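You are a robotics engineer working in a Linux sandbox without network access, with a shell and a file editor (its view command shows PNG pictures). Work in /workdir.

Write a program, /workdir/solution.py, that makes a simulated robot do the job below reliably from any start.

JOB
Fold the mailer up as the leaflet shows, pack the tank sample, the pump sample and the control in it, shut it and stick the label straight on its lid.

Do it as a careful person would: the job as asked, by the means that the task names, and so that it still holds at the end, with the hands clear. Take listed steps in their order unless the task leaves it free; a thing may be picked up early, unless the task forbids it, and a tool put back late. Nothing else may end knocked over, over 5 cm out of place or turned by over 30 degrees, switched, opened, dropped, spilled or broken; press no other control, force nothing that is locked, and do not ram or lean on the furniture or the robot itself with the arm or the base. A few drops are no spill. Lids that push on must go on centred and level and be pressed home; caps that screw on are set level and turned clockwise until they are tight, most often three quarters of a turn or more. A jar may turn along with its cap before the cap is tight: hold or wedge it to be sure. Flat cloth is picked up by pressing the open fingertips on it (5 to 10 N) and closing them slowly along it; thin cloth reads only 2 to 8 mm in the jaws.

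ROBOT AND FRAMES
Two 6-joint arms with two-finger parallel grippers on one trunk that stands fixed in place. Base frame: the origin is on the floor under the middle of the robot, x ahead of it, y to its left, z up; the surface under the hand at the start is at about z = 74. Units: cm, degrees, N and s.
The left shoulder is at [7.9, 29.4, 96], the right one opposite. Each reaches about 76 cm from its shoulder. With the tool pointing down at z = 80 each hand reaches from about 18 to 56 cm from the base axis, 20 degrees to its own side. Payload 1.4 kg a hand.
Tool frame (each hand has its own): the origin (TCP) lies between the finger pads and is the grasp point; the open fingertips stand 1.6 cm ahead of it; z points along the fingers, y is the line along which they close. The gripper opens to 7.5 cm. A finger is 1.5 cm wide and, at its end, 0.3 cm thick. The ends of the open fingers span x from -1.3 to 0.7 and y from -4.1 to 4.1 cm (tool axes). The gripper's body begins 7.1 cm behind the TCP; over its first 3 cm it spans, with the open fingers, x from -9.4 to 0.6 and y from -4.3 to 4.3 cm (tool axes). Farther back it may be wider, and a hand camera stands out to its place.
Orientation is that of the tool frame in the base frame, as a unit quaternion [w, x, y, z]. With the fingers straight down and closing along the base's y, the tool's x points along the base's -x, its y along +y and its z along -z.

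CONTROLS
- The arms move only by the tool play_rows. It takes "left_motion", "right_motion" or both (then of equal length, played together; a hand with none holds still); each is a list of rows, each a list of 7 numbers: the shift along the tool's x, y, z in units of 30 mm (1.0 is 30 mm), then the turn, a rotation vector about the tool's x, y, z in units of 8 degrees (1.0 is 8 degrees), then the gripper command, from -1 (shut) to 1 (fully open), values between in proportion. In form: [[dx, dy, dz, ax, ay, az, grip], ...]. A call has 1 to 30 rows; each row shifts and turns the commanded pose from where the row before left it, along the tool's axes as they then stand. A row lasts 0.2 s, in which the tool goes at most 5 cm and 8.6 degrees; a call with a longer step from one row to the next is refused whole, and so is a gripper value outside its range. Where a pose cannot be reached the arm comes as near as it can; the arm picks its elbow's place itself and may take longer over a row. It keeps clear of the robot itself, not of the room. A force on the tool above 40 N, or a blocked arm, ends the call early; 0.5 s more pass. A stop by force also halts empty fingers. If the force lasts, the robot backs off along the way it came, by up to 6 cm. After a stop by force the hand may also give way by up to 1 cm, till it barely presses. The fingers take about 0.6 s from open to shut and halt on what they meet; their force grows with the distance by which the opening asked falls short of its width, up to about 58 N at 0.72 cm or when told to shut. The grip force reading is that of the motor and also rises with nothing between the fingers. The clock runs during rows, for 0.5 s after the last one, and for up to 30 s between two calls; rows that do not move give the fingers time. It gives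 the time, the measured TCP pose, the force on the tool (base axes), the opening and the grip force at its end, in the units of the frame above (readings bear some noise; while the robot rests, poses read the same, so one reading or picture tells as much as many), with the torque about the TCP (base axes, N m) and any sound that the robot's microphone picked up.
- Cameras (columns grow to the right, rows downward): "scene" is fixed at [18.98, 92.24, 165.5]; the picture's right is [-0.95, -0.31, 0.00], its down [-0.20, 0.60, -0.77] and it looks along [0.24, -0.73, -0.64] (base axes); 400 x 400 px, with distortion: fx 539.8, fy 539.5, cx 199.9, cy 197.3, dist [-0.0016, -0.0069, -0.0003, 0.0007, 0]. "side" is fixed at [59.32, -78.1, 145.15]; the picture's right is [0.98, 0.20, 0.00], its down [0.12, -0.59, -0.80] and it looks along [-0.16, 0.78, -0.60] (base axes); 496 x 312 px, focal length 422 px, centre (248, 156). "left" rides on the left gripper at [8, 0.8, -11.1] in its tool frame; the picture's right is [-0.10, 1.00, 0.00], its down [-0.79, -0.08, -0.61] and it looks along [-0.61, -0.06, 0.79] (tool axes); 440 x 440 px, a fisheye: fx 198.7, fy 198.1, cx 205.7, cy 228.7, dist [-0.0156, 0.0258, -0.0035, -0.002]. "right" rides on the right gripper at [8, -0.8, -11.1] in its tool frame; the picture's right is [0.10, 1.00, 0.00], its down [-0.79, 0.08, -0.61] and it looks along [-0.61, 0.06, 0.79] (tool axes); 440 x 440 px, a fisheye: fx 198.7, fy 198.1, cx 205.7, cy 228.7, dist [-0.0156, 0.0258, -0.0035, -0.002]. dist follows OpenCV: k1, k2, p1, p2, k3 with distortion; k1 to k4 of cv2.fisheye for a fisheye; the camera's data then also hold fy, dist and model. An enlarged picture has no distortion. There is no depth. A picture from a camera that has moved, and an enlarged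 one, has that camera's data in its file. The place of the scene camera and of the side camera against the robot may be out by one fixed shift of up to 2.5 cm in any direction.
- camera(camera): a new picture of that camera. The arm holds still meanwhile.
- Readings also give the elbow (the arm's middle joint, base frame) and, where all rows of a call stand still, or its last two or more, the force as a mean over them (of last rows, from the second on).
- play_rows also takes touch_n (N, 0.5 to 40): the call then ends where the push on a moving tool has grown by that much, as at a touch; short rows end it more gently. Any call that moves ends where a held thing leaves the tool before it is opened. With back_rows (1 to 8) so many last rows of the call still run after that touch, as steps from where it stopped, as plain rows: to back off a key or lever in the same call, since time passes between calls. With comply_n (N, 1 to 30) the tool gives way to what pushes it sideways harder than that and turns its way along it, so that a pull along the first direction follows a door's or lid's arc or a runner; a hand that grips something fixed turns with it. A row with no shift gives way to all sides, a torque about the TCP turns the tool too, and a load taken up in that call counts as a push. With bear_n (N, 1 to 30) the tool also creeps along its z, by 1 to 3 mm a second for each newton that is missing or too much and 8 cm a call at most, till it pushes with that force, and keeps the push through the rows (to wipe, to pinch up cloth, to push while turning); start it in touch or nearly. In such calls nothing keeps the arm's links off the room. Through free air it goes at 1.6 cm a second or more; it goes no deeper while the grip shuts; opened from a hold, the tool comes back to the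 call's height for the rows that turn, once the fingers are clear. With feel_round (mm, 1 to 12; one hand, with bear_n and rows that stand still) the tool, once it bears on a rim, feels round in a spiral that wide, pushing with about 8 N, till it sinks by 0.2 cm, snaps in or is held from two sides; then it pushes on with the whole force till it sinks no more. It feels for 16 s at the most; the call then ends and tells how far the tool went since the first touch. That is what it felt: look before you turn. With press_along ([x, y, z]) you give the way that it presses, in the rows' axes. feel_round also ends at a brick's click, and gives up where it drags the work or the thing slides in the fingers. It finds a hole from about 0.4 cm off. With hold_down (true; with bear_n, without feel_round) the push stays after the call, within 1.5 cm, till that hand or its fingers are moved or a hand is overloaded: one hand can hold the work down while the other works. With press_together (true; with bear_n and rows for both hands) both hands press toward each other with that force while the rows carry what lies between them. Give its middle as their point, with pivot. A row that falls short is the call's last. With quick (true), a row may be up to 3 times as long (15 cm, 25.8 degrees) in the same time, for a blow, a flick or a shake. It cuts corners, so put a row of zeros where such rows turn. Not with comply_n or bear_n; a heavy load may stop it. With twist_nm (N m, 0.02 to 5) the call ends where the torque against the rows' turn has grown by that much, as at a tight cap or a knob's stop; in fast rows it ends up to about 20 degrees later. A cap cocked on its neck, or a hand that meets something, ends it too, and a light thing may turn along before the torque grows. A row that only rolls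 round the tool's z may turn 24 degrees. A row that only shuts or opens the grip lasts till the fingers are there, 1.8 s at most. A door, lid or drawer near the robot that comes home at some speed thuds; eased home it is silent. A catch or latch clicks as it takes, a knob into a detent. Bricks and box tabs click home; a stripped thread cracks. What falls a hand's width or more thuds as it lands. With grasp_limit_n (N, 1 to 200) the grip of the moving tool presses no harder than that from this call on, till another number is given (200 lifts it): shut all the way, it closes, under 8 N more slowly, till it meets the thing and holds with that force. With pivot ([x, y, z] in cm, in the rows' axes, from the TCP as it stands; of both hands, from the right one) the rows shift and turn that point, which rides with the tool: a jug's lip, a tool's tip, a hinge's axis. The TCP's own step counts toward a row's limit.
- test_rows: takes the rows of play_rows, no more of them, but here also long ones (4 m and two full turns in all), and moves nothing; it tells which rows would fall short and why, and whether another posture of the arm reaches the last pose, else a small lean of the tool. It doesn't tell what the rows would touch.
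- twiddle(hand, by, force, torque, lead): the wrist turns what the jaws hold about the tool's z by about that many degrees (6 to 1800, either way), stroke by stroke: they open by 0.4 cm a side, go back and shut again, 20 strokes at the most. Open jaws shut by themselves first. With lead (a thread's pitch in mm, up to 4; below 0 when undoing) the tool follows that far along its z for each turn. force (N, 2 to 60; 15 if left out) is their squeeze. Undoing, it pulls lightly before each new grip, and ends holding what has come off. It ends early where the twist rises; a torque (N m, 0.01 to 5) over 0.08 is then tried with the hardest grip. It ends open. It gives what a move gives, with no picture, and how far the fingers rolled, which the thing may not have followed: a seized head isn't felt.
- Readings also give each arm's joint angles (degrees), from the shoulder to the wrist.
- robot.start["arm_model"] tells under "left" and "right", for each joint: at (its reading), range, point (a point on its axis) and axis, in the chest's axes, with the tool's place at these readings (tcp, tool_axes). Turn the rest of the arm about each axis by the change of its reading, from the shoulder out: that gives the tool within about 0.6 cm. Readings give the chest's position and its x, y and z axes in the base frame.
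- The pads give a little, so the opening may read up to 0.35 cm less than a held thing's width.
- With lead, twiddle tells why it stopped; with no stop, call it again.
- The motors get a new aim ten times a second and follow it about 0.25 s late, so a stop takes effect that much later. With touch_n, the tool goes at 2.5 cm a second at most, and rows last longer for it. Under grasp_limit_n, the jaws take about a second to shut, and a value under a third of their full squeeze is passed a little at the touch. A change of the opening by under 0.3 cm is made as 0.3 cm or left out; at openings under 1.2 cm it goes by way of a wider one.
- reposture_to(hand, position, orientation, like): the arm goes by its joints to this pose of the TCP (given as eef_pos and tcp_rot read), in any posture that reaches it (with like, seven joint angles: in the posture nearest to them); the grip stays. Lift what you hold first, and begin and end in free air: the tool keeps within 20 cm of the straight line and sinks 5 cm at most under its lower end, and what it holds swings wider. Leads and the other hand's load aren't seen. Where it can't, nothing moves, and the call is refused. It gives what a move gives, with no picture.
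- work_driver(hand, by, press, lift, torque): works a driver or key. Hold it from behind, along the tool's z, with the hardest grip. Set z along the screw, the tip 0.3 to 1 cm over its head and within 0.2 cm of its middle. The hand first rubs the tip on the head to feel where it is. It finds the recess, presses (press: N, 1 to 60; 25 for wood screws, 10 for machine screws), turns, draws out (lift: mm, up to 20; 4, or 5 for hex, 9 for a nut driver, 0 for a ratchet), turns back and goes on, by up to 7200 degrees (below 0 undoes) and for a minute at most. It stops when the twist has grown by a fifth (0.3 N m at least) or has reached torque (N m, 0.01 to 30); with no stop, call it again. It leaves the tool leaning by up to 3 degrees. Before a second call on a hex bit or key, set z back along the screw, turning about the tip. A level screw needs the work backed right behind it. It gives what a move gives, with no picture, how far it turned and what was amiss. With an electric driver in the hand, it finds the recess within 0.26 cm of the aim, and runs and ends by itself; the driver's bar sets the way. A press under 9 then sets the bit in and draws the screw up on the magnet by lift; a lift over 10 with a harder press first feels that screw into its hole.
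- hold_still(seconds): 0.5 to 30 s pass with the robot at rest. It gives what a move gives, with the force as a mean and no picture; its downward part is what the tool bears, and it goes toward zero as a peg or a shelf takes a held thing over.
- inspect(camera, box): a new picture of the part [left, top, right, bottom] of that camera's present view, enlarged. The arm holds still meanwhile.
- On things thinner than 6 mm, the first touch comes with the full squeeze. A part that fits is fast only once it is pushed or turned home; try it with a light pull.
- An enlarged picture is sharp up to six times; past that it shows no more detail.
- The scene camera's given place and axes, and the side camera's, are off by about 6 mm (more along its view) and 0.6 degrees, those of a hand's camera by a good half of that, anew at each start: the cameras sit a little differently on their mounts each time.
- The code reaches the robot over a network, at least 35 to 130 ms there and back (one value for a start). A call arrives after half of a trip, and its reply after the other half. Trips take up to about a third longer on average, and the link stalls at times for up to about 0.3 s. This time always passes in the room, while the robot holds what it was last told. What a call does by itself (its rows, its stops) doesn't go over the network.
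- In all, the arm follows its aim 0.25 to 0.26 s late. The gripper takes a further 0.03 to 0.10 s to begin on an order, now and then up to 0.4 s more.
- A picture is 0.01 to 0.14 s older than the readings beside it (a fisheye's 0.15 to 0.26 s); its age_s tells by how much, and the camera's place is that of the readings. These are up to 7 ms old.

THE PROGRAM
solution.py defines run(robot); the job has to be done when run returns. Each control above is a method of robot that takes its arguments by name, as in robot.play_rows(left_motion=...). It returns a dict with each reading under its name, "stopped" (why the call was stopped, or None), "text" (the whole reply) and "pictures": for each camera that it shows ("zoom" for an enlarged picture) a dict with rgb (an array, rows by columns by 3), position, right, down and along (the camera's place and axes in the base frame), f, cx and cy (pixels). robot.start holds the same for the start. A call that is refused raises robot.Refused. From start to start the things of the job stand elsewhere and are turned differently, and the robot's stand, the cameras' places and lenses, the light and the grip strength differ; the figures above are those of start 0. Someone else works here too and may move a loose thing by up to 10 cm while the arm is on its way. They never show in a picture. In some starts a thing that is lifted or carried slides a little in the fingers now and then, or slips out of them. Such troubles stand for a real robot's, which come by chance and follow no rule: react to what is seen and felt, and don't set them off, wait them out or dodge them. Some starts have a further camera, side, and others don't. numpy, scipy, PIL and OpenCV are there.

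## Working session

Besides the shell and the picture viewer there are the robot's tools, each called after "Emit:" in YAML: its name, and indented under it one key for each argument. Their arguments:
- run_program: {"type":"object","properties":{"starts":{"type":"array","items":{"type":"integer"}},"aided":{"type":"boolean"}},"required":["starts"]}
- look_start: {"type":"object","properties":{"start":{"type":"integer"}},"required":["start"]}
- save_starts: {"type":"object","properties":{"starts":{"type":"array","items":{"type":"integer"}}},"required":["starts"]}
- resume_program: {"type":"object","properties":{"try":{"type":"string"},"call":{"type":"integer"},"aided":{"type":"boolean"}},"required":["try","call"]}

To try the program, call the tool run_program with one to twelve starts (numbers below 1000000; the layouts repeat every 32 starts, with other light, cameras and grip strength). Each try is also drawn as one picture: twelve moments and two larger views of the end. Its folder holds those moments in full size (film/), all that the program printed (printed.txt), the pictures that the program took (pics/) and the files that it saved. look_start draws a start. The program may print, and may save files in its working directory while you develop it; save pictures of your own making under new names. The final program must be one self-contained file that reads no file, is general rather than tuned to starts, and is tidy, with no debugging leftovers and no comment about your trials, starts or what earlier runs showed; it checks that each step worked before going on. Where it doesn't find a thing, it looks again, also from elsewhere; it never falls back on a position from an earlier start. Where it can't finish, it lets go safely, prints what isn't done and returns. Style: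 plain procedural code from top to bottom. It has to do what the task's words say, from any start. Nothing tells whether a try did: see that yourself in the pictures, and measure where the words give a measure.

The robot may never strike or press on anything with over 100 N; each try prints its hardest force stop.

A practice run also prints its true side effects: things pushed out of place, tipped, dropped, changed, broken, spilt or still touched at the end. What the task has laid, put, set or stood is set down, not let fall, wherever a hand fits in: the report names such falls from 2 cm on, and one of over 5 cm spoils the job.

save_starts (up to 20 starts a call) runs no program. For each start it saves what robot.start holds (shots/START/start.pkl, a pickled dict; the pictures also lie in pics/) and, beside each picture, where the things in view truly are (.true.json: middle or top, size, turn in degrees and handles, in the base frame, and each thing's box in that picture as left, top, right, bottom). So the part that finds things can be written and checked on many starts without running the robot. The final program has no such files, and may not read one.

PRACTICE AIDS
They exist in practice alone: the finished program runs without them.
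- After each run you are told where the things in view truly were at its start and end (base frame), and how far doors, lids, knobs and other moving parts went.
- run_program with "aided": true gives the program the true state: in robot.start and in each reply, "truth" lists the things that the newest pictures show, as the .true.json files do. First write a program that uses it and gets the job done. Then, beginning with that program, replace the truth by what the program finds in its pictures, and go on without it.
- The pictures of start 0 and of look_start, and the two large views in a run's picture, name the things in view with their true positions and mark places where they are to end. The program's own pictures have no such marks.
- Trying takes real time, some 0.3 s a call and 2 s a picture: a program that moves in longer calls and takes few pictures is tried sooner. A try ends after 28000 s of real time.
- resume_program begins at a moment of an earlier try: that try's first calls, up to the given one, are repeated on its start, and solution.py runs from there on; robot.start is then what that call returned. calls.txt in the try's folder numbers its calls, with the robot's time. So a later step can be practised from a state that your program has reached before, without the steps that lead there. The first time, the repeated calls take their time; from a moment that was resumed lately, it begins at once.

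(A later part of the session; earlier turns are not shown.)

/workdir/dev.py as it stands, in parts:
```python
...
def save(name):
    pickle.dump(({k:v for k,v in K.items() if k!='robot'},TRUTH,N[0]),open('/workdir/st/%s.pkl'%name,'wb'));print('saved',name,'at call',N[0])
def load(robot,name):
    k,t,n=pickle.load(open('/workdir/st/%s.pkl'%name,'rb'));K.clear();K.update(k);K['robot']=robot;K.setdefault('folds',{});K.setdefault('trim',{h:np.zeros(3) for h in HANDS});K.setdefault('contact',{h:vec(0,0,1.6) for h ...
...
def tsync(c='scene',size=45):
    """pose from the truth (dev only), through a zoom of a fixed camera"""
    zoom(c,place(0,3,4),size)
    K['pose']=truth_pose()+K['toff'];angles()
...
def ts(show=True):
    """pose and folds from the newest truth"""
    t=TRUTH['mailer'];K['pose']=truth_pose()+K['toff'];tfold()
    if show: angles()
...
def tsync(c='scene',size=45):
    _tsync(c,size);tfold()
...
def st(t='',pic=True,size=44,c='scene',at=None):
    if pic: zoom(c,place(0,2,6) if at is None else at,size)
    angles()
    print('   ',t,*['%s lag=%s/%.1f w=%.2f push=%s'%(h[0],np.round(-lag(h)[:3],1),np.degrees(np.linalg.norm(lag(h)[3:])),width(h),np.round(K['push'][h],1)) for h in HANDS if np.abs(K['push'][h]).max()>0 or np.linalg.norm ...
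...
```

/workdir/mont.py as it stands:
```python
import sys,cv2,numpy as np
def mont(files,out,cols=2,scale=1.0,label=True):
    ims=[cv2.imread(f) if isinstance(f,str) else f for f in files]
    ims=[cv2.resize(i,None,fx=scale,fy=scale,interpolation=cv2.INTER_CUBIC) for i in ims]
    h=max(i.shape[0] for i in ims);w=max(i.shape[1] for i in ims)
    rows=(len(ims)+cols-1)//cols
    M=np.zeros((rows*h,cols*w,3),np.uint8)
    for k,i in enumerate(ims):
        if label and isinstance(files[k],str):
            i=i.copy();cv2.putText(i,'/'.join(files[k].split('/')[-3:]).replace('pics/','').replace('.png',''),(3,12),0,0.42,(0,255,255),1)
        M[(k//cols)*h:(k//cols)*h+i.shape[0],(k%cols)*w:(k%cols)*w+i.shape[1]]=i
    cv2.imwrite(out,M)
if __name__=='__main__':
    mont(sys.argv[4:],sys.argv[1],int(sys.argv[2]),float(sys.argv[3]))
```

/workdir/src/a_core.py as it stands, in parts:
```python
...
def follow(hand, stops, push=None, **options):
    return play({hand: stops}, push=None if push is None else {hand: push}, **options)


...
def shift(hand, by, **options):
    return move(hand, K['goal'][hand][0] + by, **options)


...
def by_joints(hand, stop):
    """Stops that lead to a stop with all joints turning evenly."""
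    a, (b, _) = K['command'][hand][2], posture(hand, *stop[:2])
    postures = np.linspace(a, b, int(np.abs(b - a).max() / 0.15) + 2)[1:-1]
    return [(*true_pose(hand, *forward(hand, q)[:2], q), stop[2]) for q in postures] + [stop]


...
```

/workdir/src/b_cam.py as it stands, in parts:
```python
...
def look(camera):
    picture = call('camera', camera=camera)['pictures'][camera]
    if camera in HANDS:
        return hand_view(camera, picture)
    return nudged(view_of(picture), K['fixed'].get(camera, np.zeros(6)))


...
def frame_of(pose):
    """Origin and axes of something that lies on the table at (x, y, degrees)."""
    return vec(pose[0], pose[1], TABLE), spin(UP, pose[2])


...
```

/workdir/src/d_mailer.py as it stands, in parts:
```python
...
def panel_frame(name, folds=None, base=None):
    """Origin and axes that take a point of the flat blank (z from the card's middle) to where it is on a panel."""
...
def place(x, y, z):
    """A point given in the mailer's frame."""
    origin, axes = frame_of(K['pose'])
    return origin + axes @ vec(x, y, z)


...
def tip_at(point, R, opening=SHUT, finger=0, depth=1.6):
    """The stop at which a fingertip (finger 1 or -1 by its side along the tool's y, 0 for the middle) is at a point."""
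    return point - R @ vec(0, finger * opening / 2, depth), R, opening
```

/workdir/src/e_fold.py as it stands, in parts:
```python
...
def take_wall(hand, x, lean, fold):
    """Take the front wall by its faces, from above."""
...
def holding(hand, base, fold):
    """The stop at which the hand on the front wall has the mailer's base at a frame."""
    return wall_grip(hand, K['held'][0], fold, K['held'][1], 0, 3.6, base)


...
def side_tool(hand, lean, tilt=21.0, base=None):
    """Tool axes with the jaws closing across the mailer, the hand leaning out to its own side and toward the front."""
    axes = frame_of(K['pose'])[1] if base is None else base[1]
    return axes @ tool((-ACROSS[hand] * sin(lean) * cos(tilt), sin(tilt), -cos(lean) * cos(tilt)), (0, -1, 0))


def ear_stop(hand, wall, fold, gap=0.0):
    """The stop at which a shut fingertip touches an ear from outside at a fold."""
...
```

```bash
cd /workdir; cat src/b_cam.py; cat src/c_survey.py; cat pics.sh; ls st; cat runs/053_start29/printed.txt | tail -50
```

```text
# ---------------------------------------------------------------- cameras

def view_of(picture):
    """A picture with its camera as a place and a matrix of the axes right, down and along."""
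    u, _, v = np.linalg.svd(np.column_stack([picture['right'], picture['down'], picture['along']]))
    return dict(rgb=picture['rgb'], p=np.array(picture['position'], float), R=u @ v,
                f=vec(picture['f'], picture.get('fy', picture['f'])), c=vec(picture['cx'], picture['cy']) - 0.5,
                fisheye=picture['dist'] if picture.get('model') == 'fisheye' else None)


def project(view, points):
    X = (np.atleast_2d(points) - view['p']) @ view['R']
    if view['fisheye'] is None:
        return X[:, :2] / np.maximum(X[:, 2:], 1e-3) * view['f'] + view['c']
    k = view['fisheye']
    r = np.hypot(X[:, 0], X[:, 1]) + 1e-9
    t = np.minimum(np.arctan2(r, X[:, 2]), 1.45)
    s = t * t
    return X[:, :2] * (t * (1 + s * (k[0] + s * (k[1] + s * (k[2] + s * k[3])))) / r)[:, None] * view['f'] + view['c']


def rays(view, pixels):
    m = (np.atleast_2d(pixels) - view['c']) / view['f']
    r = np.linalg.norm(m, axis=1) + 1e-9
    t = np.arctan(r)
    if view['fisheye'] is not None:
        k, t = view['fisheye'], r
        for _ in range(5):
            s = np.minimum(t * t, 2.1)
            t = r / (1 + s * (k[0] + s * (k[1] + s * (k[2] + s * k[3]))))
    return np.column_stack([m * (np.sin(t) / r)[:, None], np.cos(t)]) @ view['R'].T


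def on_level(view, pixels, z):
    d = rays(view, pixels)
    return view['p'] + d * ((z - view['p'][2]) / np.minimum(d[:, 2], -1e-3))[:, None]


def in_picture(view, pixels):
    h, w = view['rgb'].shape[:2]
    inside = (pixels[:, 0] > 3) & (pixels[:, 0] < w - 4) & (pixels[:, 1] > 3) & (pixels[:, 1] < h - 4)
    if view['fisheye'] is not None:
        inside &= np.linalg.norm((pixels - view['c']) / view['f'], axis=1) < 1.07
    return inside


def nudged(view, x):
    """The view with its camera shifted by x[:3] and turned by x[3:]."""
    return dict(view, p=view['p'] + x[:3], R=turn(x[3:]) @ view['R'])


def hand_view(hand, picture):
    """A hand camera's picture with the readings and the camera's given place in the tool frame."""
    view = view_of(picture)
    p, R, q = reading(hand)
    view.update(hand=hand, reading=(p, R, q), width=width(hand), mount=(R.T @ (view['p'] - p), R.T @ view['R']))
    return placed(view)


def placed(view, error=None):
    """A hand camera's view, put where the calibration says that the camera is."""
    e = K['error'][view['hand']] if error is None else error
    p, R = true_pose(view['hand'], *view['reading'], e)
    return dict(view, p=p + R @ (view['mount'][0] + e[18:21]), R=R @ turn(e[21:24]) @ view['mount'][1], tool=(p, R))


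def look(camera):
    picture = call('camera', camera=camera)['pictures'][camera]
    if camera in HANDS:
        return hand_view(camera, picture)
    return nudged(view_of(picture), K['fixed'].get(camera, np.zeros(6)))


def blueness(rgb):
    f = rgb.astype(np.float32)
    return cv2.GaussianBlur(f[..., 2] - f[..., 0], (0, 0), 0.6)


def sample(image, pixels):
    return map_coordinates(image, [pixels[..., 1], pixels[..., 0]], order=1, mode='nearest')


def find_steps(image, pixels, normals, reach):
    """The strongest fall of the image along each normal: its place, its height and the value before it."""
    s = np.arange(-reach - 3, reach + 3.01, 0.5)
    profile = sample(image, pixels[:, None] + s[None, :, None] * normals[:, None])
    fall, s = (profile[:, :-4] - profile[:, 4:])[:, 4:-4], s[6:-6]
    k = np.clip(np.argmax(fall * (1 - 0.3 * (s / reach) ** 2), 1), 1, len(s) - 2)
    i = np.arange(len(pixels))
    a, b, c = fall[i, k - 1], fall[i, k], fall[i, k + 1]
    offset = s[k] + 0.25 * np.clip((a - c) / np.minimum(a - 2 * b + c, -1e-3), -1, 1)
    return pixels + offset[:, None] * normals, b, profile[i, k + 1]


def picture_normals(view, points, tangents, outward):
    """Pixels of edge points and the edges' normals in the picture, toward the side of `outward`."""
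    u = project(view, points)
    t = project(view, points + 0.05 * tangents) - u
    n = np.column_stack([t[:, 1], -t[:, 0]]) / (np.linalg.norm(t, axis=1)[:, None] + 1e-9)
    return u, n * np.where(((project(view, points + 0.05 * outward) - u) * n).sum(1) < 0, -1, 1)[:, None]


# ---------------------------------------------------------------- the flat blank and calibration

# Half of the blank's outline, in runs, in the mailer's frame: x across, y toward the lid.
OUTLINE = [[(1.0, -10.87), (8.53, -10.87)],
           [(8.53, -10.7), (10.67, -10.53), (13.2, -9.07), (13.2, -5.78)],
           [(13.4, -5.25), (14.69, -5.25)], [(14.69, -4.85), (20.88, -4.53), (20.88, -1.0)],
           [(20.88, 1.0), (20.88, 4.53), (14.69, 4.85)], [(14.69, 5.25), (13.4, 5.25)],
           [(13.2, 5.78), (13.2, 9.07), (10.67, 10.53), (9.2, 10.65)],
           [(8.9, 11.45), (9.95, 12.1), (11.0, 13.1), (11.9, 14.25), (12.6, 15.35), (12.6, 18.41), (7.77, 20.2)],
           [(7.27, 20.9), (7.27, 23.7), (7.1, 24.55), (6.62, 25.28), (5.9, 25.76), (5.07, 25.93), (0.0, 25.93)]]
CARD = 0.3


def blank_edges():
    points, normals = [], []
    for run_ in OUTLINE:
        for a, b in zip(np.array(run_[:-1]), np.array(run_[1:])):
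            length = np.linalg.norm(b - a)
            d, count = (b - a) / length, max(1, int((length - 0.4) / 0.5))
            for f in (np.arange(count) + 0.5) / count:
                p = a + d * (0.2 + f * (length - 0.4))
                points += [(s * p[0], p[1], CARD) for s in (1, -1)]
                normals += [(s * d[1], -d[0], 0) for s in (1, -1)]
    return np.array(points), np.array(normals)


def frame_of(pose):
    """Origin and axes of something that lies on the table at (x, y, degrees)."""
    return vec(pose[0], pose[1], TABLE), spin(UP, pose[2])


def fit_camera_to_blank(view, pose, reaches):
    """Move the camera till the blank's outline fits: the view, the fit's weight matrix and the edge points used."""
    origin, axes = frame_of(pose)
    points, normals = blank_edges()
    points, normals = origin + points @ axes.T, normals @ axes.T
    blue, bright = blueness(view['rgb']), view['rgb'].max(2).astype(np.float32)
    x = np.zeros(6)
    for reach in reaches:
        u, n = picture_normals(nudged(view, x), points, np.cross(normals, UP), normals)
        found, fall, before = find_steps(blue, u, n, reach)
        good = (fall > np.maximum(10, 0.3 * before)) & (before > 15) & in_picture(view, found)
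        good &= sample(bright, found + 3 * n) > 0.5 * sample(bright, found - 2.5 * n)
        fit = least_squares(lambda x: np.r_[((project(nudged(view, x), points[good]) - found[good]) * n[good]).sum(1),
                                            x[:3] / 4, x[3:] / 0.2], x, loss='cauchy', f_scale=max(0.4, reach / 5))
        x = fit.x
    count = int((np.abs(fit.fun[:-6]) < 0.7).sum())
    return nudged(view, x), fit.jac.T @ fit.jac / 0.6 ** 2, count if count > 0.8 * good.sum() else 0


# A finger's outline as its own camera sees it, from the pad's plane outward.
FINGER = np.array([[0.7, 2.6, -5.6], [0.62, 0.73, -1.25], [0.62, 0.2, 1.55], [0.62, 0, 1.6], [-0.55, 0, 1.6], [-2.9, 0, -1.2]])
FINGER_BIAS = vec(0, 0.07, 0.13)


def fingertip_shift(views):
    """By how much the camera's given place is off, judged at the open fingertips in several pictures."""
    points, tangents, outward = [], [], []
    for a, b, parts, side in ((0, 1, np.linspace(0.3, 0.9, 8), 1), (1, 2, np.linspace(0.15, 0.85, 8), 1),
                              (3, 4, np.linspace(0.35, 0.75, 3), -1), (4, 5, np.linspace(0.15, 0.9, 8), -1)):
        for f in parts:
            for s in (1, -1):
                points.append((FINGER[a] + (FINGER[b] - FINGER[a]) * f + vec(0, views[0]['width'] / 2, 0)) * (1, s, 1))
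                tangents.append(unit(FINGER[b] - FINGER[a]) * (1, s, 1))
                outward.append(vec(0, s * side, 0))
    points, tangents, outward = np.array(points), np.array(tangents), np.array(outward)
    view = dict(views[0], p=views[0]['mount'][0], R=views[0]['mount'][1])
    dark = -cv2.GaussianBlur(np.mean([v['rgb'].max(2) for v in views], 0).astype(np.float32), (0, 0), 0.6)
    x = np.zeros(6)
    for reach in (9, 6, 3, 2):
        u, n = picture_normals(nudged(view, x), points, tangents, outward)
        found, fall, _ = find_steps(dark, u, n, reach)
        good = fall > 10
        fit = least_squares(lambda x: np.r_[((project(nudged(view, x), points[good]) - found[good]) * n[good]).sum(1),
                                            x[:3] * 0.7, x[3:] * 50], x, loss='cauchy', f_scale=max(0.4, reach / 4))
        x = fit.x
    if (np.abs(fit.fun[:-6]) < 0.6).sum() < 0.6 * len(points):
        return None
    return x[:3] + cross(x[3:], vec(0, 0, 1.6) - view['p']) - FINGER_BIAS


def sight_blank(view, reaches):
    """Keep where a hand camera stands against the flat blank, for the calibration."""
    fitted, weight, count = fit_camera_to_blank(view, K['pose'], reaches)
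    if count < 70:
        return False
    origin, axes = frame_of(K['pose'])
    spread = np.linalg.inv(weight) + np.diag([0.08 ** 2] * 3 + [0.0025 ** 2] * 3)
    K['sights'].append(dict(view=dict(view, rgb=None), p=axes.T @ (fitted['p'] - origin), R=axes.T @ fitted['R'],
                            weight=np.linalg.cholesky(np.linalg.inv(spread)).T, lie=K['lie']))
    return True


def calibrate():
    """Fit both arms' errors and each lie of the blank to all sightings."""
    lies = sorted({s['lie'] for s in K['sights']})
    K['lies'][K['lie']] = K['pose']
    x = np.r_[np.concatenate([(K['error'][hand] - ERROR_MEAN) / ERROR_SPREAD for hand in HANDS]),
              np.concatenate([K['lies'][lie] for lie in lies])]

    def sight_misfit(x, sight):
        k, j = 24 * HANDS.index(sight['view']['hand']), 48 + 3 * lies.index(sight['lie'])
        view = placed(sight['view'], ERROR_MEAN + ERROR_SPREAD * x[k:k + 24])
        origin, axes = frame_of(x[j:j + 3])
        return sight['weight'] @ np.r_[origin + axes @ sight['p'] - view['p'], rotvec(axes @ sight['R'] @ view['R'].T)]

    for _ in range(3):
        rows, values = [np.eye(48, len(x))], [x[:48]]
        for k, hand in enumerate(HANDS):
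            if K['tips'].get(hand) is not None:
                lever = vec(0, 0, 1.6) - K['mount'][hand]
                row = np.zeros((3, len(x)))
                row[:, 24 * k + 18:24 * k + 24] = np.hstack([np.eye(3), np.cross(np.eye(3), lever).T]) * ERROR_SPREAD[18:]
                rows.append(row / 0.06)
                values.append((row @ x - K['tips'][hand]) / 0.06)
        for sight in K['sights']:
            k, j = 24 * HANDS.index(sight['view']['hand']), 48 + 3 * lies.index(sight['lie'])
            value, row = sight_misfit(x, sight), np.zeros((6, len(x)))
            for i in [*range(k, k + 24), *range(j, j + 3)]:
                row[:, i] = (sight_misfit(x + 1e-3 * np.eye(1, len(x), i)[0], sight) - value) / 1e-3
            sight['misfit'] = np.linalg.norm(value)
            trust = 1.0 if len(K['sights']) < 5 else min(1, (5 / max(sight['misfit'], 1e-6)) ** 0.5)
            rows.append(row * trust)
            values.append(value * trust)
        x = x - np.linalg.lstsq(np.vstack(rows), np.concatenate(values), rcond=None)[0]
    for k, hand in enumerate(HANDS):
        K['error'][hand] = ERROR_MEAN + ERROR_SPREAD * x[24 * k:24 * k + 24]
        K['goal'][hand] = true_pose(hand, *K['command'][hand])
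    for k, lie in enumerate(lies):
        K['lies'][lie] = x[48 + 3 * k:51 + 3 * k]
    K['pose'] = K['lies'][K['lie']]


# ---------------------------------------------------------------- finding the blank

def blue_score(rgb):
    """1 where a picture shows blue card, -1 where it shows something else, 0 where it is too dark to tell."""
    f = cv2.GaussianBlur(rgb.astype(np.float32), (0, 0), 0.8)
    tint = (f[..., 2] - f[..., 0]) / (f[..., 2] + f[..., 0] + 20)
    score = np.clip((tint - 0.13) / 0.06, -1, 1)
    return np.where((score < 0) & (f.max(2) < 55), 0, score).astype(np.float32)


def table_map(view, image, z=TABLE):
    """An image of a view laid onto a level plane: rows along x from 0, columns along y from -60, 0.5 cm apart."""
    x, y = np.mgrid[0:100:0.5, -60:70:0.5]
    points = np.column_stack([x.ravel(), y.ravel(), np.full(x.size, z)])
    u = project(view, points)
    seen = in_picture(view, u) & ((points - view['p']) @ view['R'][:, 2] > 0)
    return (sample(image, u) * seen).reshape(x.shape).astype(np.float32)


def search_blank(views, yaws):
    """The pose at which the blank's shape fits the blue in the views best, and the share of it that they show."""
    blue = np.clip(sum(table_map(view, blue_score(view['rgb'])) for view in views), -1, 1)
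    half = np.array([p for run_ in OUTLINE for p in run_])
    outline = np.vstack([half, half[::-1] * (-1, 1)])
    best = (-np.inf, None)
    for yaw in yaws:
        shape = np.zeros((121, 121), np.float32)
        cv2.fillPoly(shape, [np.int32(np.round((outline @ spin(UP, yaw)[:2, :2].T * 2 + 60)[:, ::-1]))], 1)
        scores = cv2.filter2D(blue, -1, 2 * shape - cv2.dilate(shape, np.ones((9, 9))), borderType=cv2.BORDER_CONSTANT)
        i, j = np.unravel_index(np.argmax(scores), scores.shape)
        if scores[i, j] / shape.sum() > best[0]:
            best = scores[i, j] / shape.sum(), vec(i / 2, j / 2 - 60, wrap(yaw))
    return best[1], best[0]


def aimed_at_blank(view):
    """The view moved over the table till the blank shows where it is taken to lie."""
    seen, _ = search_blank([view], K['pose'][2] + np.arange(-12, 13, 3))
    (a, A), (b, B) = frame_of(seen), frame_of(K['pose'])
    return dict(view, p=b + B @ A.T @ (view['p'] - a), R=B @ A.T @ view['R'])


def within_reach(hand, p, R, room=6):
    """The place nearest to p, toward the hand's shoulder, at which the tool can stand like this."""
    toward = unit(vec(14, 30 * SIDE[hand], p[2]) - p)
    return next((p + toward * d for d in range(0, 30, 2) if slack(hand, p + toward * d, R) > room), None)


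def parking(hand):
    return vec(26, 40 * SIDE[hand], 98), tool(-UP, (-1, 0.3 * SIDE[hand], 0)), OPEN


def survey(hand):
    """Look at the flat blank from several sides, to learn where the hand truly is."""
    side, views = SIDE[hand], []
    for ahead, inward, azimuth, height in ((0.1, 0.1, 170, 17), (0.7, 0.1, 180, 12), (0.5, 0.7, 130, 12), (0, 0.9, 90, 12),
                                           (0, 0.1, 95, 13), (0.3, 0.4, 215, 12)):
        R = tool((ahead, -side * inward, -1), (cos(azimuth), side * sin(azimuth), 0))
        origin, axes = frame_of(K['pose'])
        p = within_reach(hand, origin + 3 * axes[:, 1] + vec(-3, 3 * side, height), R)
        if p is None or not move(hand, p, R, OPEN, rest=1):
            continue
        views.append(look(hand))
        K['mount'][hand] = views[0]['mount'][0]
        if sight_blank(aimed_at_blank(views[-1]), (16, 10, 6, 3, 2)):
            calibrate()
    K['tips'][hand] = fingertip_shift(views)
    calibrate()
#!/bin/bash
# usage: pics.sh cols scale [pattern] [rundir]
d=${4:-$(ls -d runs/* | tail -1)}
python3 mont.py v/a.png $1 $2 $(ls $d/pics/*.png | grep -v 000_ | grep -E "${3:-.}")
aboveEars.pkl
backheld.pkl
cal389.pkl
cal396.pkl
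clamped.pkl
coll.pkl
earsR.pkl
edge.pkl
forked.pkl
front.pkl
frontflat.pkl
heldL.pkl
lifted.pkl
poke.pkl
preclick.pkl
pressed.pkl
pried.pkl
raisedR.pkl
walls.pkl
walls2.pkl
walls3.pkl
   T#79 [42.8, -6.9, 74.2] -88.0 0 Rfrontear=-34 front=86 Lfrontear=-34
   T#85 [39.6, -0.1, 74.2] -63.0 0 Rfrontear=-34 front=89 Lfrontear=-34
    slid l lag=[-0.1 0.1 -0.5]/0.7 w=5.02 push=[0 0 0 0 0 0] r lag=[0.2 -0.1 0]/1.3 w=0.20 push=[0 0 0 0 0 0]
   T#88 [39.1, -0.1, 79.4] -62.0 24 Router=11 Rfrontear=-34 Rwalltop=5 Rinner=5 front=89 ~Lfrontear=-34
    rolled l lag=[-0.1 0.1 -0.5]/0.7 w=5.02 push=[0 0 0 0 0 0] r lag=[0 -0.1 0]/1.2 w=0.20 push=[0 0 0 0 0 0]
   T#91 [39.0, -0.2, 79.3] -62.0 23 Router=10 Rfrontear=-34 Rwalltop=6 ~Rinner=5 front=90 ~Lfrontear=-34 Lbackear=3 Llidwing=2
    clamped l lag=[0.2 0.3 -0.3]/0.4 w=0.23 push=[0 0 0 0 0 0] r lag=[-0.1 -0.3 -0.1]/1.3 w=0.20 push=[0 0 0 0 0 0]
   T#92 [41.0, -0.4, 74.3] -90.0 1 Rfrontear=-34 Rwalltop=1 ~Rinner=5 front=92 back=71 Louter=1 ~Lfrontear=-34 Llidwing=2
    p3 l lag=[-0.4 0 0.2]/3.0 w=0.23 push=[0 0 0 0 0 0] r lag=[-0.8 -0.5 0.2]/2.0 w=0.20 push=[0 0 0 0 0 0]
   T#95 [41.0, -0.4, 74.3] -89.0 1 Rfrontear=-34 Rwalltop=1 ~Rinner=1 ~front=92 back=92 Louter=2 ~Lfrontear=-34 Rlidwing=1 Llidwing=2
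    upright l lag=[-0.4 0.2 0.2]/3.4 w=0.23 push=[0 0 -5 0 0 0] r lag=[0.1 0 0]/0.2 w=3.00 push=[0 0 0 0 0 0]
saved forked at call 95
   T#98 [41.1, -0.4, 74.3] -89.0 1 ~Rfrontear=-34 Rwalltop=1 Rinner=1 ~front=92 back=93 Louter=2 ~Lfrontear=-34 Rlidwing=1 Llidwing=2
    pinched l lag=[-0.5 0.1 0.2]/2.9 w=0.23 push=[0 0 -5 0 0 0] r lag=[0 0 0]/0.4 w=0.20 push=[0 0 0 0 0 0]
   T#102 [40.5, -0.2, 74.2] -90.0 0 Rfrontear=-34 Rwalltop=1 Rinner=1 ~front=92 Rbackear=-10 ~back=92 ~Louter=1 ~Lfrontear=-34 Rlidwing=1
    115 l lag=[-0.2 -0.1 -0.5]/0.9 w=4.03 push=[0 0 0 0 0 0] r lag=[-0.5 0 -0.3]/1.9 w=0.20 push=[0 0 -3 0 0 0]
   T#104 [40.2, -0.2, 74.1] -88.0 0 Rfrontear=-34 Rwalltop=1 Rinner=1 ~front=92 Rbackear=-26 back=135 ~Louter=1 ~Lfrontear=-34 Rlidwing=1
    135 l lag=[-0.2 -0.1 -0.5]/0.8 w=4.03 push=[0 0 0 0 0 0] r lag=[-0.6 0.2 -0.5]/2.0 w=0.20 push=[-2.3 0 -8.7 0 0 0]
   T#106 [40.1, 0.3, 74.2] -87.0 0 Rfrontear=-34 Rinner=1 ~front=92 Rbackear=-46 back=145 ~Louter=1 ~Lfrontear=-34 Lbackear=-17 Rlidwing=1
    147 l lag=[-0.2 -0.1 -0.5]/0.8 w=4.03 push=[0 0 0 0 0 0] r lag=[-0.7 0.7 -0.9]/5.7 w=0.20 push=[-4.7 -0.1 -17.4 0 0 0]
   ! 107 stops so far: 1, the hardest at 44 N | stopped in row 4 (right hand): the force on the tool passed its limit at 44 N (the readings are from after the stop); the commanded pose is now the measured one
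   T#108 [39.5, 1.1, 74.3] -83.0 2 Rfrontear=-34 Rinner=1 ~front=92 Rbackear=-51 back=145 ~Louter=1 ~Lfrontear=-34 Lbackear=-22 Rlidwing=1
    160 l lag=[-0.2 -0.1 -0.5]/0.8 w=4.03 push=[0 0 0 0 0 0] r lag=[0 0 0]/0.0 w=0.20 push=[0 0 0 0 0 0]
   ! 109 stops so far: 1, the hardest at 44 N
   ! 110 stops so far: 1, the hardest at 44 N
   T#111 [40.9, -0.2, 74.2] -93.0 1 ~Rfrontear=-34 Rinner=1 ~front=92 Rbackear=10 ~back=139 ~Lfrontear=-34 Lbackear=-8 Rlidwing=1
    back l lag=[-0.2 -0.1 -0.5]/0.8 w=4.03 push=[0 0 0 0 0 0] r lag=[-0.6 -0.4 -0.4]/1.3 w=0.20 push=[0 0 0 0 0 0]
   ! 112 stops so far: 1, the hardest at 44 N
   T#113 [40.8, -0.2, 74.1] -93.0 0 ~Rfrontear=-34 Rinner=1 ~front=92 Rbackear=-2 ~back=139 ~Lfrontear=-34 Lbackear=-8 Rlidwing=1
saved walls3 at call 113
```

View /workdir/start0/pics/000_scene.png

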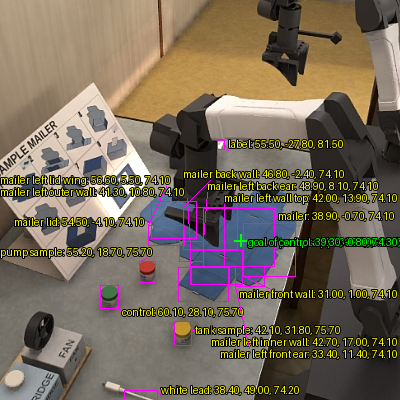

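```bash
cd /workdir; ls runs | tail -15; ls runs/041_start29 runs/044_start29; for r in 041 044; do cat runs/${r}_start29/*.py 2>/dev/null | head -40; cut -c1-260 runs/${r}_start29/printed.txt | tail -32; done
```

```text
039_start29
040_start29
041_start29
042_start29
043_start29
044_start29
045_start29
046_start29
047_start29
048_start29
049_start29
050_start29
051_start29
052_start29
053_start29
runs/041_start29:
calls.txt
film
film.png
pics
printed.txt
solution.py

runs/044_start29:
calls.txt
film
film.png
pics
printed.txt
solution.py
import sys; sys.path.insert(0,'/workdir')
from dev import *
def run(robot):
    load(robot,'pried');tsync()
    stepB(-3);ts(False);save('walls')
    follow('right',by_joints('right',(place(20,0,14),side_tool('right',45),SHUT)))
    shift('left',8*UP)
    take_wall('left',-5,22,K['folds']['front']+3);st('taken',False)
    follow('left',[holding('left',frame_of(K['pose']),88)],push=-12*UP,rest=1);st('held');ts(False);save('heldL')
    sweep('right');st('ears');save('earsR')
    rolled r lag=[0.8 0 0.4]/2.5 w=0.20 push=[0 0 0 0 0 0]
   T#68 [40.0, -3.0, 79.6] -61.0 22 Router=3 Rwalltop=12 ~Rinner=9 front=66 ~Rbackear=1 Lbackear=3 Llidwing=2
    clamped l lag=[0.4 0.6 0]/0.8 w=0.23 push=[0 0 0 0 0 0] r lag=[0.8 -0.1 0.3]/2.4 w=0.20 push=[0 0 0 0 0 0]
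   T#69 [39.0, -4.4, 81.4] -76.0 44 Router=2 Rfrontear=-4 Rwalltop=2 ~Rinner=9 front=137 ~Rbackear=1 back=12 Lbackear=2 Llidwing=1
    p1 l lag=[0.2 0.5 -0.3]/1.7 w=0.23 push=[0 0 0 0 0 0] r lag=[0 -0.1 0.1]/0.4 w=0.23 push=[0 0 0 0 0 0]
   T#70 [42.2, -3.5, 74.7] -90.0 6 ~Rwalltop=2 ~Rinner=9 front=86 ~Rbackear=1 back=68 Louter=3 Lwalltop=13 Linner=11 Llidwing=1
    p3 l lag=[0.3 0.1 0.8]/1.2 w=0.23 push=[0 0 0 0 0 0] r lag=[0.2 -0.5 0.1]/0.9 w=0.20 push=[0 0 0 0 0 0]
   T#72 [43.9, -4.0, 74.6] -90.0 2 ~Rwalltop=2 ~Rinner=9 front=71 ~Rbackear=1 back=136 Lfrontear=-1 Lbackear=-1 Lwalltop=1 Rlidwing=1 Llidwing=2
    over l lag=[-0.4 -0.3 0.2]/2.5 w=0.26 push=[0 0 -5 0 0 0] r lag=[-0.2 0 -0.2]/0.5 w=3.00 push=[0 0 0 0 0 0]
   T#75 [42.1, -4.1, 74.1] -87.0 0 ~Rwalltop=2 Rinner=1 ~front=71 ~Rbackear=1 back=67 Lfrontear=-1 Lbackear=-1 ~Rlidwing=1
    done l lag=[0 0 -0.1]/0.4 w=4.03 push=[0 0 0 0 0 0] r lag=[-0.2 0 -0.2]/0.5 w=3.00 push=[0 0 0 0 0 0]
saved walls at call 75
   T#80 [42.2, -4.1, 74.2] -87.0 0 Rwalltop=1 Rinner=1 front=73 ~Rbackear=-1 back=66 Lfrontear=-1 Lbackear=-1 Rlidwing=1
    taken l lag=[0.1 -0.2 0.1]/0.7 w=0.23 push=[0 0 0 0 0 0] r lag=[-0.1 0.1 0]/0.1 w=0.00 push=[0 0 0 0 0 0]
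   T#82 [42.2, -4.1, 74.1] -87.0 0 Rwalltop=1 Rinner=1 front=87 ~Rbackear=-1 back=65 Lfrontear=-1 Lbackear=-1 Rlidwing=1
    held l lag=[0 -0.1 -0.1]/0.6 w=0.23 push=[0 0 -12 0 0 0] r lag=[-0.1 0.1 0]/0.1 w=0.00 push=[0 0 0 0 0 0]
saved heldL at call 82
   T#84 [42.1, -4.1, 74.4] -87.0 3 Rwalltop=1 Rinner=1 front=90 Rbackear=65 back=70 Lfrontear=-1 ~Lbackear=-1 Rlidwing=1
    70 l lag=[0 -0.1 -0.1]/0.5 w=0.23 push=[0 0 -12 0 0 0] r lag=[0.1 0.2 -0.2]/0.5 w=0.00 push=[-0.7 1.7 0.3 0 0 0]
   T#86 [42.2, -4.1, 74.1] -87.0 0 Rwalltop=1 ~Rinner=1 front=87 Rbackear=130 back=55 Lfrontear=-1 ~Lbackear=-1 Rlidwing=1
    135 l lag=[0 -0.1 -0.1]/0.5 w=0.23 push=[0 0 -12 0 0 0] r lag=[0.2 0.2 0.3]/0.7 w=0.00 push=[1.6 2 -0.8 0 0 0]
   T#88 [42.2, -4.1, 74.2] -87.0 0 Rwalltop=1 Rinner=1 front=87 Rbackear=66 back=55 Lfrontear=-1 ~Lbackear=-1 Rlidwing=1
    free l lag=[0 -0.1 -0.1]/0.5 w=0.23 push=[0 0 -12 0 0 0] r lag=[-0.3 0.1 -0.3]/0.6 w=0.00 push=[0 0 0 0 0 0]
   T#90 [42.2, -4.1, 74.2] -87.0 0 Rfrontear=70 Rwalltop=1 Rinner=1 front=87 Rbackear=66 back=55 Lfrontear=-1 Lbackear=-1 ~Rlidwing=1
    70 l lag=[0 -0.1 -0.1]/0.5 w=0.23 push=[0 0 -12 0 0 0] r lag=[0 0.1 0.1]/0.4 w=0.00 push=[0.6 1.8 0 0 0 0]
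   T#92 [42.2, -4.1, 74.2] -87.0 0 Rfrontear=144 Rwalltop=1 Rinner=1 front=87 Rbackear=66 back=55 Lfrontear=-1 Lbackear=-1 ~Rlidwing=1
    135 l lag=[0 -0.1 -0.1]/0.5 w=0.23 push=[0 0 -12 0 0 0] r lag=[-0.6 0.3 -0.2]/1.0 w=0.00 push=[-2 1.8 -0.1 0 0 0]
   T#94 [42.2, -4.1, 74.2] -87.0 0 Rfrontear=75 Rwalltop=1 Rinner=1 front=87 Rbackear=66 back=55 Lfrontear=-1 Lbackear=-1 ~Rlidwing=1
    free l lag=[0.1 -0.1 -0.1]/0.5 w=0.23 push=[0 0 -12 0 0 0] r lag=[0.1 0.1 -0.1]/0.2 w=0.00 push=[0 0 0 0 0 0]
   T#95 [42.2, -4.1, 74.2] -87.0 0 Rfrontear=75 Rwalltop=1 Rinner=1 front=87 Rbackear=66 back=55 Lfrontear=-1 Lbackear=-1 ~Rlidwing=1
    ears l lag=[0.1 -0.1 -0.1]/0.5 w=0.23 push=[0 0 -12 0 0 0] r lag=[0.1 0.1 -0.1]/0.2 w=0.00 push=[0 0 0 0 0 0]
saved earsR at call 95
import sys; sys.path.insert(0,'/workdir')
from dev import *
def run(robot):
    load(robot,'earsR');look('right');ts()
    h,o='right','left'
    raise_side(h,lambda base:holding(o,base,88))
    follow(o,[holding(o,frame_of(K['pose']),f) for f in(80,74)],push=0);set_jaws(o,3.5);shift(o,-7*K['goal'][o][1][:,2]);look(h);ts();save('raisedR')
    b=K['folds']['back'];base=frame_of(K['pose']);a=back_grip(b,base,5,7)
    assert follow(o,by_joints(o,(a[0]+6*UP,*a[1:]))+[a]);assert follow(o,[back_grip(b,base,5)],speed=2);set_jaws(o,0)
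    follow(o,[back_grip(f,base) for f in np.linspace(b,90,4)[1:]],push=-10*UP,turning=5,rest=1);look(h);st('back held',False);ts(False);save('backheld')
    roll_over(h,35);save('preclick')
    set_jaws(h,0);look(h);st('shut',True)
    call('hold_still',seconds=3);look(h);st('wait',False)
    set_jaws(h,2.5);look(h);st('open',False)
   T#96 [42.2, -4.1, 74.2] -87.0 0 Rfrontear=75 Rwalltop=1 Rinner=1 front=87 Rbackear=66 back=55 Lfrontear=-1 ~Lbackear=-1 ~Rlidwing=1
   T#103 [42.6, -3.5, 74.1] -86.0 0 Router=90 Rfrontear=90 Rwalltop=12 Rinner=10 front=88 Rbackear=91 ~back=55 ~Lbackear=-1 Lwalltop=1 ~Linner=3 Rlidwing=1
    raised l lag=[0.2 0.2 -0.1]/0.3 w=0.23 push=[0 0 -12 0 0 0] r lag=[-0.2 0.5 0.2]/1.2 w=0.00 push=[-0.1 3 0 0 0 0]
   T#105 [42.6, -3.5, 74.1] -86.0 0 Router=44 Rfrontear=83 Rwalltop=1 Rinner=1 front=88 Rbackear=66 back=55 ~Lbackear=-1 Lwalltop=1 ~Linner=3 ~Rlidwing=1
    rest l lag=[0.2 0.2 -0.1]/0.3 w=0.23 push=[0 0 -12 0 0 0] r lag=[-0.1 0.2 0]/0.2 w=0.00 push=[0 0 0 0 0 0]
   T#109 [42.7, -3.7, 74.1] -86.0 0 Router=44 Rfrontear=75 Rwalltop=1 Rinner=1 front=72 Rbackear=66 ~back=55 ~Lbackear=-1 Lwalltop=1 ~Linner=3 Rlidwing=1
saved raisedR at call 109
   ! 110 left hand out of reach, approached as far as the arm can: row 14 (row 14: the arm can't take that pose from this posture; short by 0.7 cm and 3.0 degrees)
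Traceback (most recent call last):
  File "solution.py", line 9, in run
    assert follow(o,by_joints(o,(a[0]+6*UP,*a[1:]))+[a]);assert follow(o,[back_grip(b,base,5)],speed=2);set_jaws(o,0)
           ~~~~~~^^^^^^^^^^^^^^^^^^^^^^^^^^^^^^^^^^^^^^^
AssertionError
```

```bash
cd /workdir; cat >> dev.py <<'E'
def sweep(hand,top=148):
    s=ACROSS[hand]
    for wall,t in(('back',1),('front',-1)):
        R=side_tool(hand,45,10 if t>0 else 16);p,R,w=tip_at(place(10.2*s,10.3*t,1.9),R)
        assert follow(hand,[(p-6*R[:,2]+5*UP,R,w),(p-5*R[:,2],R,w),(p,R,w),tip_at(place(11.5*s,6.2*t,2),R)],speed=2.5);st('in',False)
        for f0,f1 in((0,70),(70,135),(135,top)):
            nm='%s %s ear'%(hand,wall);n=panel_frame(nm,{nm:f1})[1][:,2]
            assert follow(hand,[ear_stop(hand,wall,f) for f in np.linspace(f0,f1,5)[1:]],speed=1,rest=1,push=n*(1+f1/80+3*(f1>140)))
            if f1>100: look(hand);st(str(f1),False)
        assert follow(hand,[ear_stop(hand,wall,f) for f in (130,115,95,75,60)],speed=1,push=0)
        p,R,w=ear_stop(hand,wall,60,1);follow(hand,[(p-5*R[:,2],R,w)]);look(hand);st('free',False)
E
cat > solution.py <<'E'
import sys; sys.path.insert(0,'/workdir')
from dev import *
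def run(robot):
    load(robot,'walls3');tsync('scene');K['folds']['back']=82
    follow('right',by_joints('right',(place(22,0,14),side_tool('right',45),SHUT)))
    shift('left',8*UP)
    take_wall('left',-5,22,90);st('taken',False)
    K['pose']=vec(43,-3,-90)
    follow('left',[holding('left',frame_of(K['pose']),90)],speed=1.5)
    follow('left',[holding('left',frame_of(K['pose']),90)],push=-12*UP,rest=1);look('right');st('held');ts(False);save('heldL')
    if K['folds']['back']>100:K['folds']['back']=82
    sweep('right');st('ears');save('earsR')
E
```

```text
(no output)
```

Emit:
resume_program:
  try: "053_start29"
  call: 113
  aided: true

```text
start 29: the program ran to its end; ended at 208 s after 29 calls; force stops 1, the hardest at 44 N; side effects: lab box front is still touched; picture: runs/054_start29/film.png
truly, at the start (base frame, cm): mailer middle [39.6, -6.9, 74.1], turned -90.0 degrees; tank sample middle [58.1, 24.5, 75.7], turned -67.0 degrees; mailer inside top [40.0, -6.9, 74.3], turned -90.0 degrees; pump sample middle [47.1, 17.0, 75.7], turned -46.0 degrees; control middle [58.3, 9.7, 75.7], turned 124.0 degrees; label middle [48.1, -35.8, 81.5], turned -74.0 degrees; mailer right outer wall middle [39.6, -18.6, 74.1], turned to -0.0 degrees (shut 90.0, open 0.0); mailer right front ear middle [31.7, -17.6, 74.1], turned to -0.0 degrees (shut 90.0, open 0.0); mailer right wall top middle [39.6, -21.9, 74.1], turned to -0.0 degrees (shut 90.0, open 0.0); red lead middle [38.4, 56.0, 74.2]; mailer right inner wall middle [39.6, -25.0, 74.1], turned to -0.0 degrees (shut 90.0, open 0.0); white lead middle [38.4, 44.0, 74.2]; mailer front wall middle [31.6, -6.9, 74.1], turned to 0.0 degrees (shut 90.0, open 0.0); mailer right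 back ear middle [47.5, -17.6, 74.1], turned to 0.0 degrees (shut 90.0, open 0.0); mailer back wall middle [47.7, -6.9, 74.1], turned to -0.0 degrees (shut 90.0, open 0.0); red plug middle [50.4, 53.8, 74.6], turned -90.0 degrees
truly, at the end (base frame, cm): mailer middle [43.9, -2.4, 74.2], turned -89.0 degrees; tank sample middle [58.1, 24.5, 75.7], turned -67.0 degrees; mailer inside top [44.3, -2.4, 74.3], turned -89.0 degrees; pump sample middle [48.4, 20.7, 75.7], turned -37.0 degrees; control middle [55.2, 18.6, 75.7], turned 55.0 degrees; label middle [48.1, -35.8, 81.5], turned -74.0 degrees; mailer front wall middle [38.8, -2.6, 77.0], turned to 91.2 degrees (shut 90.0, open 0.0); mailer left front ear middle [37.3, 7.8, 76.9], turned to -34.0 degrees (shut 90.0, open 0.0); mailer right front ear middle [40.7, -12.5, 76.9], turned to 49.9 degrees (shut 90.0, open 0.0); mailer right inner wall middle [44.3, -20.6, 74.3], turned to 1.0 degrees (shut 90.0, open 0.0); mailer right wall top middle [44.2, -17.4, 74.2], turned to 0.9 degrees (shut 90.0, open 0.0); mailer left outer wall middle [43.6, 9.3, 74.2], turned to 0.9 degrees (shut 90.0, open 0.0); mailer right outer wall middle [44.2, -14.2, 74.2], turned to 0.0 degrees (shut 90.0, open 0.0); mailer left wall top middle [43.5, 12.5, 74.2], turned to 0.1 degrees (shut 90.0, open 0.0); mailer back wall middle [50.2, -2.3, 76.8], turned to 66.9 degrees (shut 90.0, open 0.0); mailer left back ear middle [50.1, 8.4, 76.6], turned to -8.0 degrees (shut 90.0, open 0.0)
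truly, parts that move: mailer right outer wall turns from 90 (shut) to 0 (open) degrees: -0 at the start, -0 to 10.7 on the way, 0 at the end; mailer right front ear turns from 90 (shut) to 0 (open) degrees: -0 at the start, -34.1 to 92.2 on the way, 49.9 at the end; mailer right wall top turns from 90 (shut) to 0 (open) degrees: -0 at the start, -0.1 to 5.5 on the way, 0.9 at the end; mailer right inner wall turns from 90 (shut) to 0 (open) degrees: -0 at the start, -0 to 4.7 on the way, 1 at the end; mailer front wall turns from 90 (shut) to 0 (open) degrees: 0 at the start, 0 to 92.5 on the way, 91.2 at the end; mailer right back ear turns from 90 (shut) to 0 (open) degrees: 0 at the start, -51.2 to 125.7 on the way, 64 at the end; mailer back wall turns from 90 (shut) to 0 (open) degrees: -0 at the start, -0.3 to 145.1 on the way, 66.9 at the end; mailer left back ear turns from 90 (shut) to 0 (open) degrees: 0.2 at the start, -22.1 to 2.8 on the way, -8 at the end
dest at 44 N
   ! 126 stops so far: 1, the hardest at 44 N
   T#127 [43.6, -2.6, 74.2] -90.0 0 Rfrontear=-34 Rinner=1 front=91 Rbackear=112 back=78 Lfrontear=-34 ~Lbackear=-8 ~lid=1 Rlidwing=1
    135 l lag=[-0.2 0.2 -0.4]/1.7 w=0.20 push=[0 0 -12 0 0 0] r lag=[-0.4 -1.3 -1.5]/4.4 w=0.00 push=[1.8 1.9 -0.4 0 0 0]
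   ! 128 stops so far: 1, the hardest at 44 N
   T#129 [43.8, -2.5, 74.1] -89.0 0 Rfrontear=-34 Rinner=1 front=91 Rbackear=126 back=68 Lfrontear=-34 ~Lbackear=-8 ~lid=1 Rlidwing=2
    148 l lag=[-0.2 0.2 -0.4]/1.6 w=0.20 push=[0 0 -12 0 0 0] r lag=[0.6 -1.5 -1.2]/4.8 w=0.00 push=[4.8 3.2 -1 0 0 0]
   ! 130 stops so far: 1, the hardest at 44 N
   ! 131 stops so far: 1, the hardest at 44 N
   T#132 [43.8, -2.5, 74.2] -89.0 0 Rfrontear=-34 Rinner=1 front=91 Rbackear=64 ~back=68 Lfrontear=-34 ~Lbackear=-8 ~lid=1 Rlidwing=2
    free l lag=[-0.2 0.2 -0.4]/1.6 w=0.20 push=[0 0 -12 0 0 0] r lag=[-1.1 -0.7 -1.5]/4.5 w=0.00 push=[0 0 0 0 0 0]
   ! 133 stops so far: 1, the hardest at 44 N
   T#133 [43.9, -2.5, 74.2] -89.0 0 Rfrontear=-16 Rinner=1 front=91 ~Rbackear=64 back=67 Lfrontear=-34 Lbackear=-8 ~lid=1 ~Rlidwing=2
    in l lag=[-0.1 0.2 -0.4]/1.6 w=0.20 push=[0 0 -12 0 0 0] r lag=[-1.3 -0.8 -1]/4.1 w=0.00 push=[0 0 0 0 0 0]
   ! 134 stops so far: 1, the hardest at 44 N
   ! 135 stops so far: 1, the hardest at 44 N
   T#136 [43.9, -2.5, 74.1] -89.0 0 Rfrontear=92 Rinner=1 front=91 Rbackear=64 back=67 Lfrontear=-34 ~Lbackear=-8 ~lid=1 ~Rlidwing=2
    135 l lag=[-0.1 0.2 -0.4]/1.7 w=0.20 push=[0 0 -12 0 0 0] r lag=[-1.6 -1.9 -1.8]/5.9 w=0.00 push=[-1.9 1.9 0 0 0 0]
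   ! 137 stops so far: 1, the hardest at 44 N
   T#138 [43.9, -2.5, 74.1] -89.0 0 Rfrontear=92 Rinner=1 front=91 Rbackear=64 back=67 Lfrontear=-34 ~Lbackear=-8 ~lid=1 ~Rlidwing=2
    148 l lag=[-0.1 0.3 -0.4]/1.7 w=0.20 push=[0 0 -12 0 0 0] r lag=[-1.3 -2.3 -1.8]/5.9 w=0.00 push=[-5 3 0.1 0 0 0]
   ! 139 stops so far: 1, the hardest at 44 N
   ! 140 stops so far: 1, the hardest at 44 N
   T#141 [43.9, -2.4, 74.2] -89.0 0 Rfrontear=50 Rinner=1 front=91 ~Rbackear=64 back=67 Lfrontear=-34 Lbackear=-8 ~lid=1 ~Rlidwing=2
    free l lag=[-0.1 0.3 -0.4]/1.7 w=0.20 push=[0 0 -12 0 0 0] r lag=[-1 -0.8 -1.2]/4.2 w=0.00 push=[0 0 0 0 0 0]
   T#142 [43.9, -2.4, 74.2] -89.0 0 Rfrontear=50 Rinner=1 front=91 ~Rbackear=64 back=67 Lfrontear=-34 Lbackear=-8 ~lid=1 ~Rlidwing=2
    ears l lag=[-0.1 0.3 -0.4]/1.7 w=0.20 push=[0 0 -12 0 0 0] r lag=[-1 -0.8 -1.2]/4.2 w=0.00 push=[0 0 0 0 0 0]
saved earsR at call 142
```

```bash
cd /workdir; grep -v "stops so far: 1, the hardest at 44 N$" runs/054_start29/printed.txt | cut -c1-300 | head -20; sed -n 105,122p runs/054_start29/calls.txt | cut -c1-250
```

```text
   T#114 [40.8, -0.2, 74.1] -93.0 0 ~Rfrontear=-34 Rinner=1 ~front=92 Rbackear=-2 ~back=139 ~Lfrontear=-34 Lbackear=-8 Rlidwing=1
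   T#119 [40.5, -0.1, 74.2] -93.0 0 ~Rfrontear=-34 Rinner=1 front=91 ~Rbackear=-2 back=79 Lfrontear=-34 Lbackear=-8 ~lid=1 Rlidwing=1
    taken l lag=[-0.1 0.1 -0.2]/1.0 w=0.20 push=[0 0 0 0 0 0] r lag=[-0.7 -0.3 -0.9]/4.4 w=0.00 push=[0 0 0 0 0 0]
   T#123 [43.8, -2.5, 74.1] -89.0 0 Rfrontear=-34 Rinner=1 front=91 ~Rbackear=-2 back=79 Lfrontear=-34 Lbackear=-8 ~lid=1 ~Rlidwing=1
    held l lag=[-0.2 0.2 -0.4]/1.6 w=0.20 push=[0 0 -12 0 0 0] r lag=[-0.7 -0.3 -0.9]/4.4 w=0.00 push=[0 0 0 0 0 0]
saved heldL at call 123
   T#124 [43.7, -2.6, 74.2] -90.0 0 ~Rfrontear=-34 Rinner=1 front=92 Rbackear=9 back=79 Lfrontear=-34 ~Lbackear=-8 ~lid=1 Rlidwing=1
    in l lag=[-0.2 0.2 -0.4]/1.6 w=0.20 push=[0 0 -12 0 0 0] r lag=[-0.5 -0.7 -1.5]/3.3 w=0.00 push=[0 0 0 0 0 0]
   T#127 [43.6, -2.6, 74.2] -90.0 0 Rfrontear=-34 Rinner=1 front=91 Rbackear=112 back=78 Lfrontear=-34 ~Lbackear=-8 ~lid=1 Rlidwing=1
    135 l lag=[-0.2 0.2 -0.4]/1.7 w=0.20 push=[0 0 -12 0 0 0] r lag=[-0.4 -1.3 -1.5]/4.4 w=0.00 push=[1.8 1.9 -0.4 0 0 0]
   T#129 [43.8, -2.5, 74.1] -89.0 0 Rfrontear=-34 Rinner=1 front=91 Rbackear=126 back=68 Lfrontear=-34 ~Lbackear=-8 ~lid=1 Rlidwing=2
    148 l lag=[-0.2 0.2 -0.4]/1.6 w=0.20 push=[0 0 -12 0 0 0] r lag=[0.6 -1.5 -1.2]/4.8 w=0.00 push=[4.8 3.2 -1 0 0 0]
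   T#132 [43.8, -2.5, 74.2] -89.0 0 Rfrontear=-34 Rinner=1 front=91 Rbackear=64 ~back=68 Lfrontear=-34 ~Lbackear=-8 ~lid=1 Rlidwing=2
    free l lag=[-0.2 0.2 -0.4]/1.6 w=0.20 push=[0 0 -12 0 0 0] r lag=[-1.1 -0.7 -1.5]/4.5 w=0.00 push=[0 0 0 0 0 0]
   T#133 [43.9, -2.5, 74.2] -89.0 0 Rfrontear=-16 Rinner=1 front=91 ~Rbackear=64 back=67 Lfrontear=-34 Lbackear=-8 ~lid=1 ~Rlidwing=2
    in l lag=[-0.1 0.2 -0.4]/1.6 w=0.20 push=[0 0 -12 0 0 0] r lag=[-1.3 -0.8 -1]/4.1 w=0.00 push=[0 0 0 0 0 0]
   T#136 [43.9, -2.5, 74.1] -89.0 0 Rfrontear=92 Rinner=1 front=91 Rbackear=64 back=67 Lfrontear=-34 ~Lbackear=-8 ~lid=1 ~Rlidwing=2
    135 l lag=[-0.1 0.2 -0.4]/1.7 w=0.20 push=[0 0 -12 0 0 0] r lag=[-1.6 -1.9 -1.8]/5.9 w=0.00 push=[-1.9 1.9 0 0 0 0]
   T#138 [43.9, -2.5, 74.1] -89.0 0 Rfrontear=92 Rinner=1 front=91 Rbackear=64 back=67 Lfrontear=-34 ~Lbackear=-8 ~lid=1 ~Rlidwing=2
    148 l lag=[-0.1 0.3 -0.4]/1.7 w=0.20 push=[0 0 -12 0 0 0] r lag=[-1.3 -2.3 -1.8]/5.9 w=0.00 push=[-5 3 0.1 0 0 0]
105 159.6 s play_rows
106 159.7 s camera
107 161.0 s play_rows
108 161.1 s camera
109 162.7 s play_rows
110 166.3 s play_rows
111 166.4 s camera
112 167.7 s play_rows
113 167.8 s inspect
114 167.9 s inspect
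115 173.4 s play_rows
116 174.4 s play_rows
117 176.6 s play_rows
118 177.8 s play_rows
119 179.6 s play_rows
120 180.8 s play_rows
121 182.2 s play_rows
122 182.3 s camera
```

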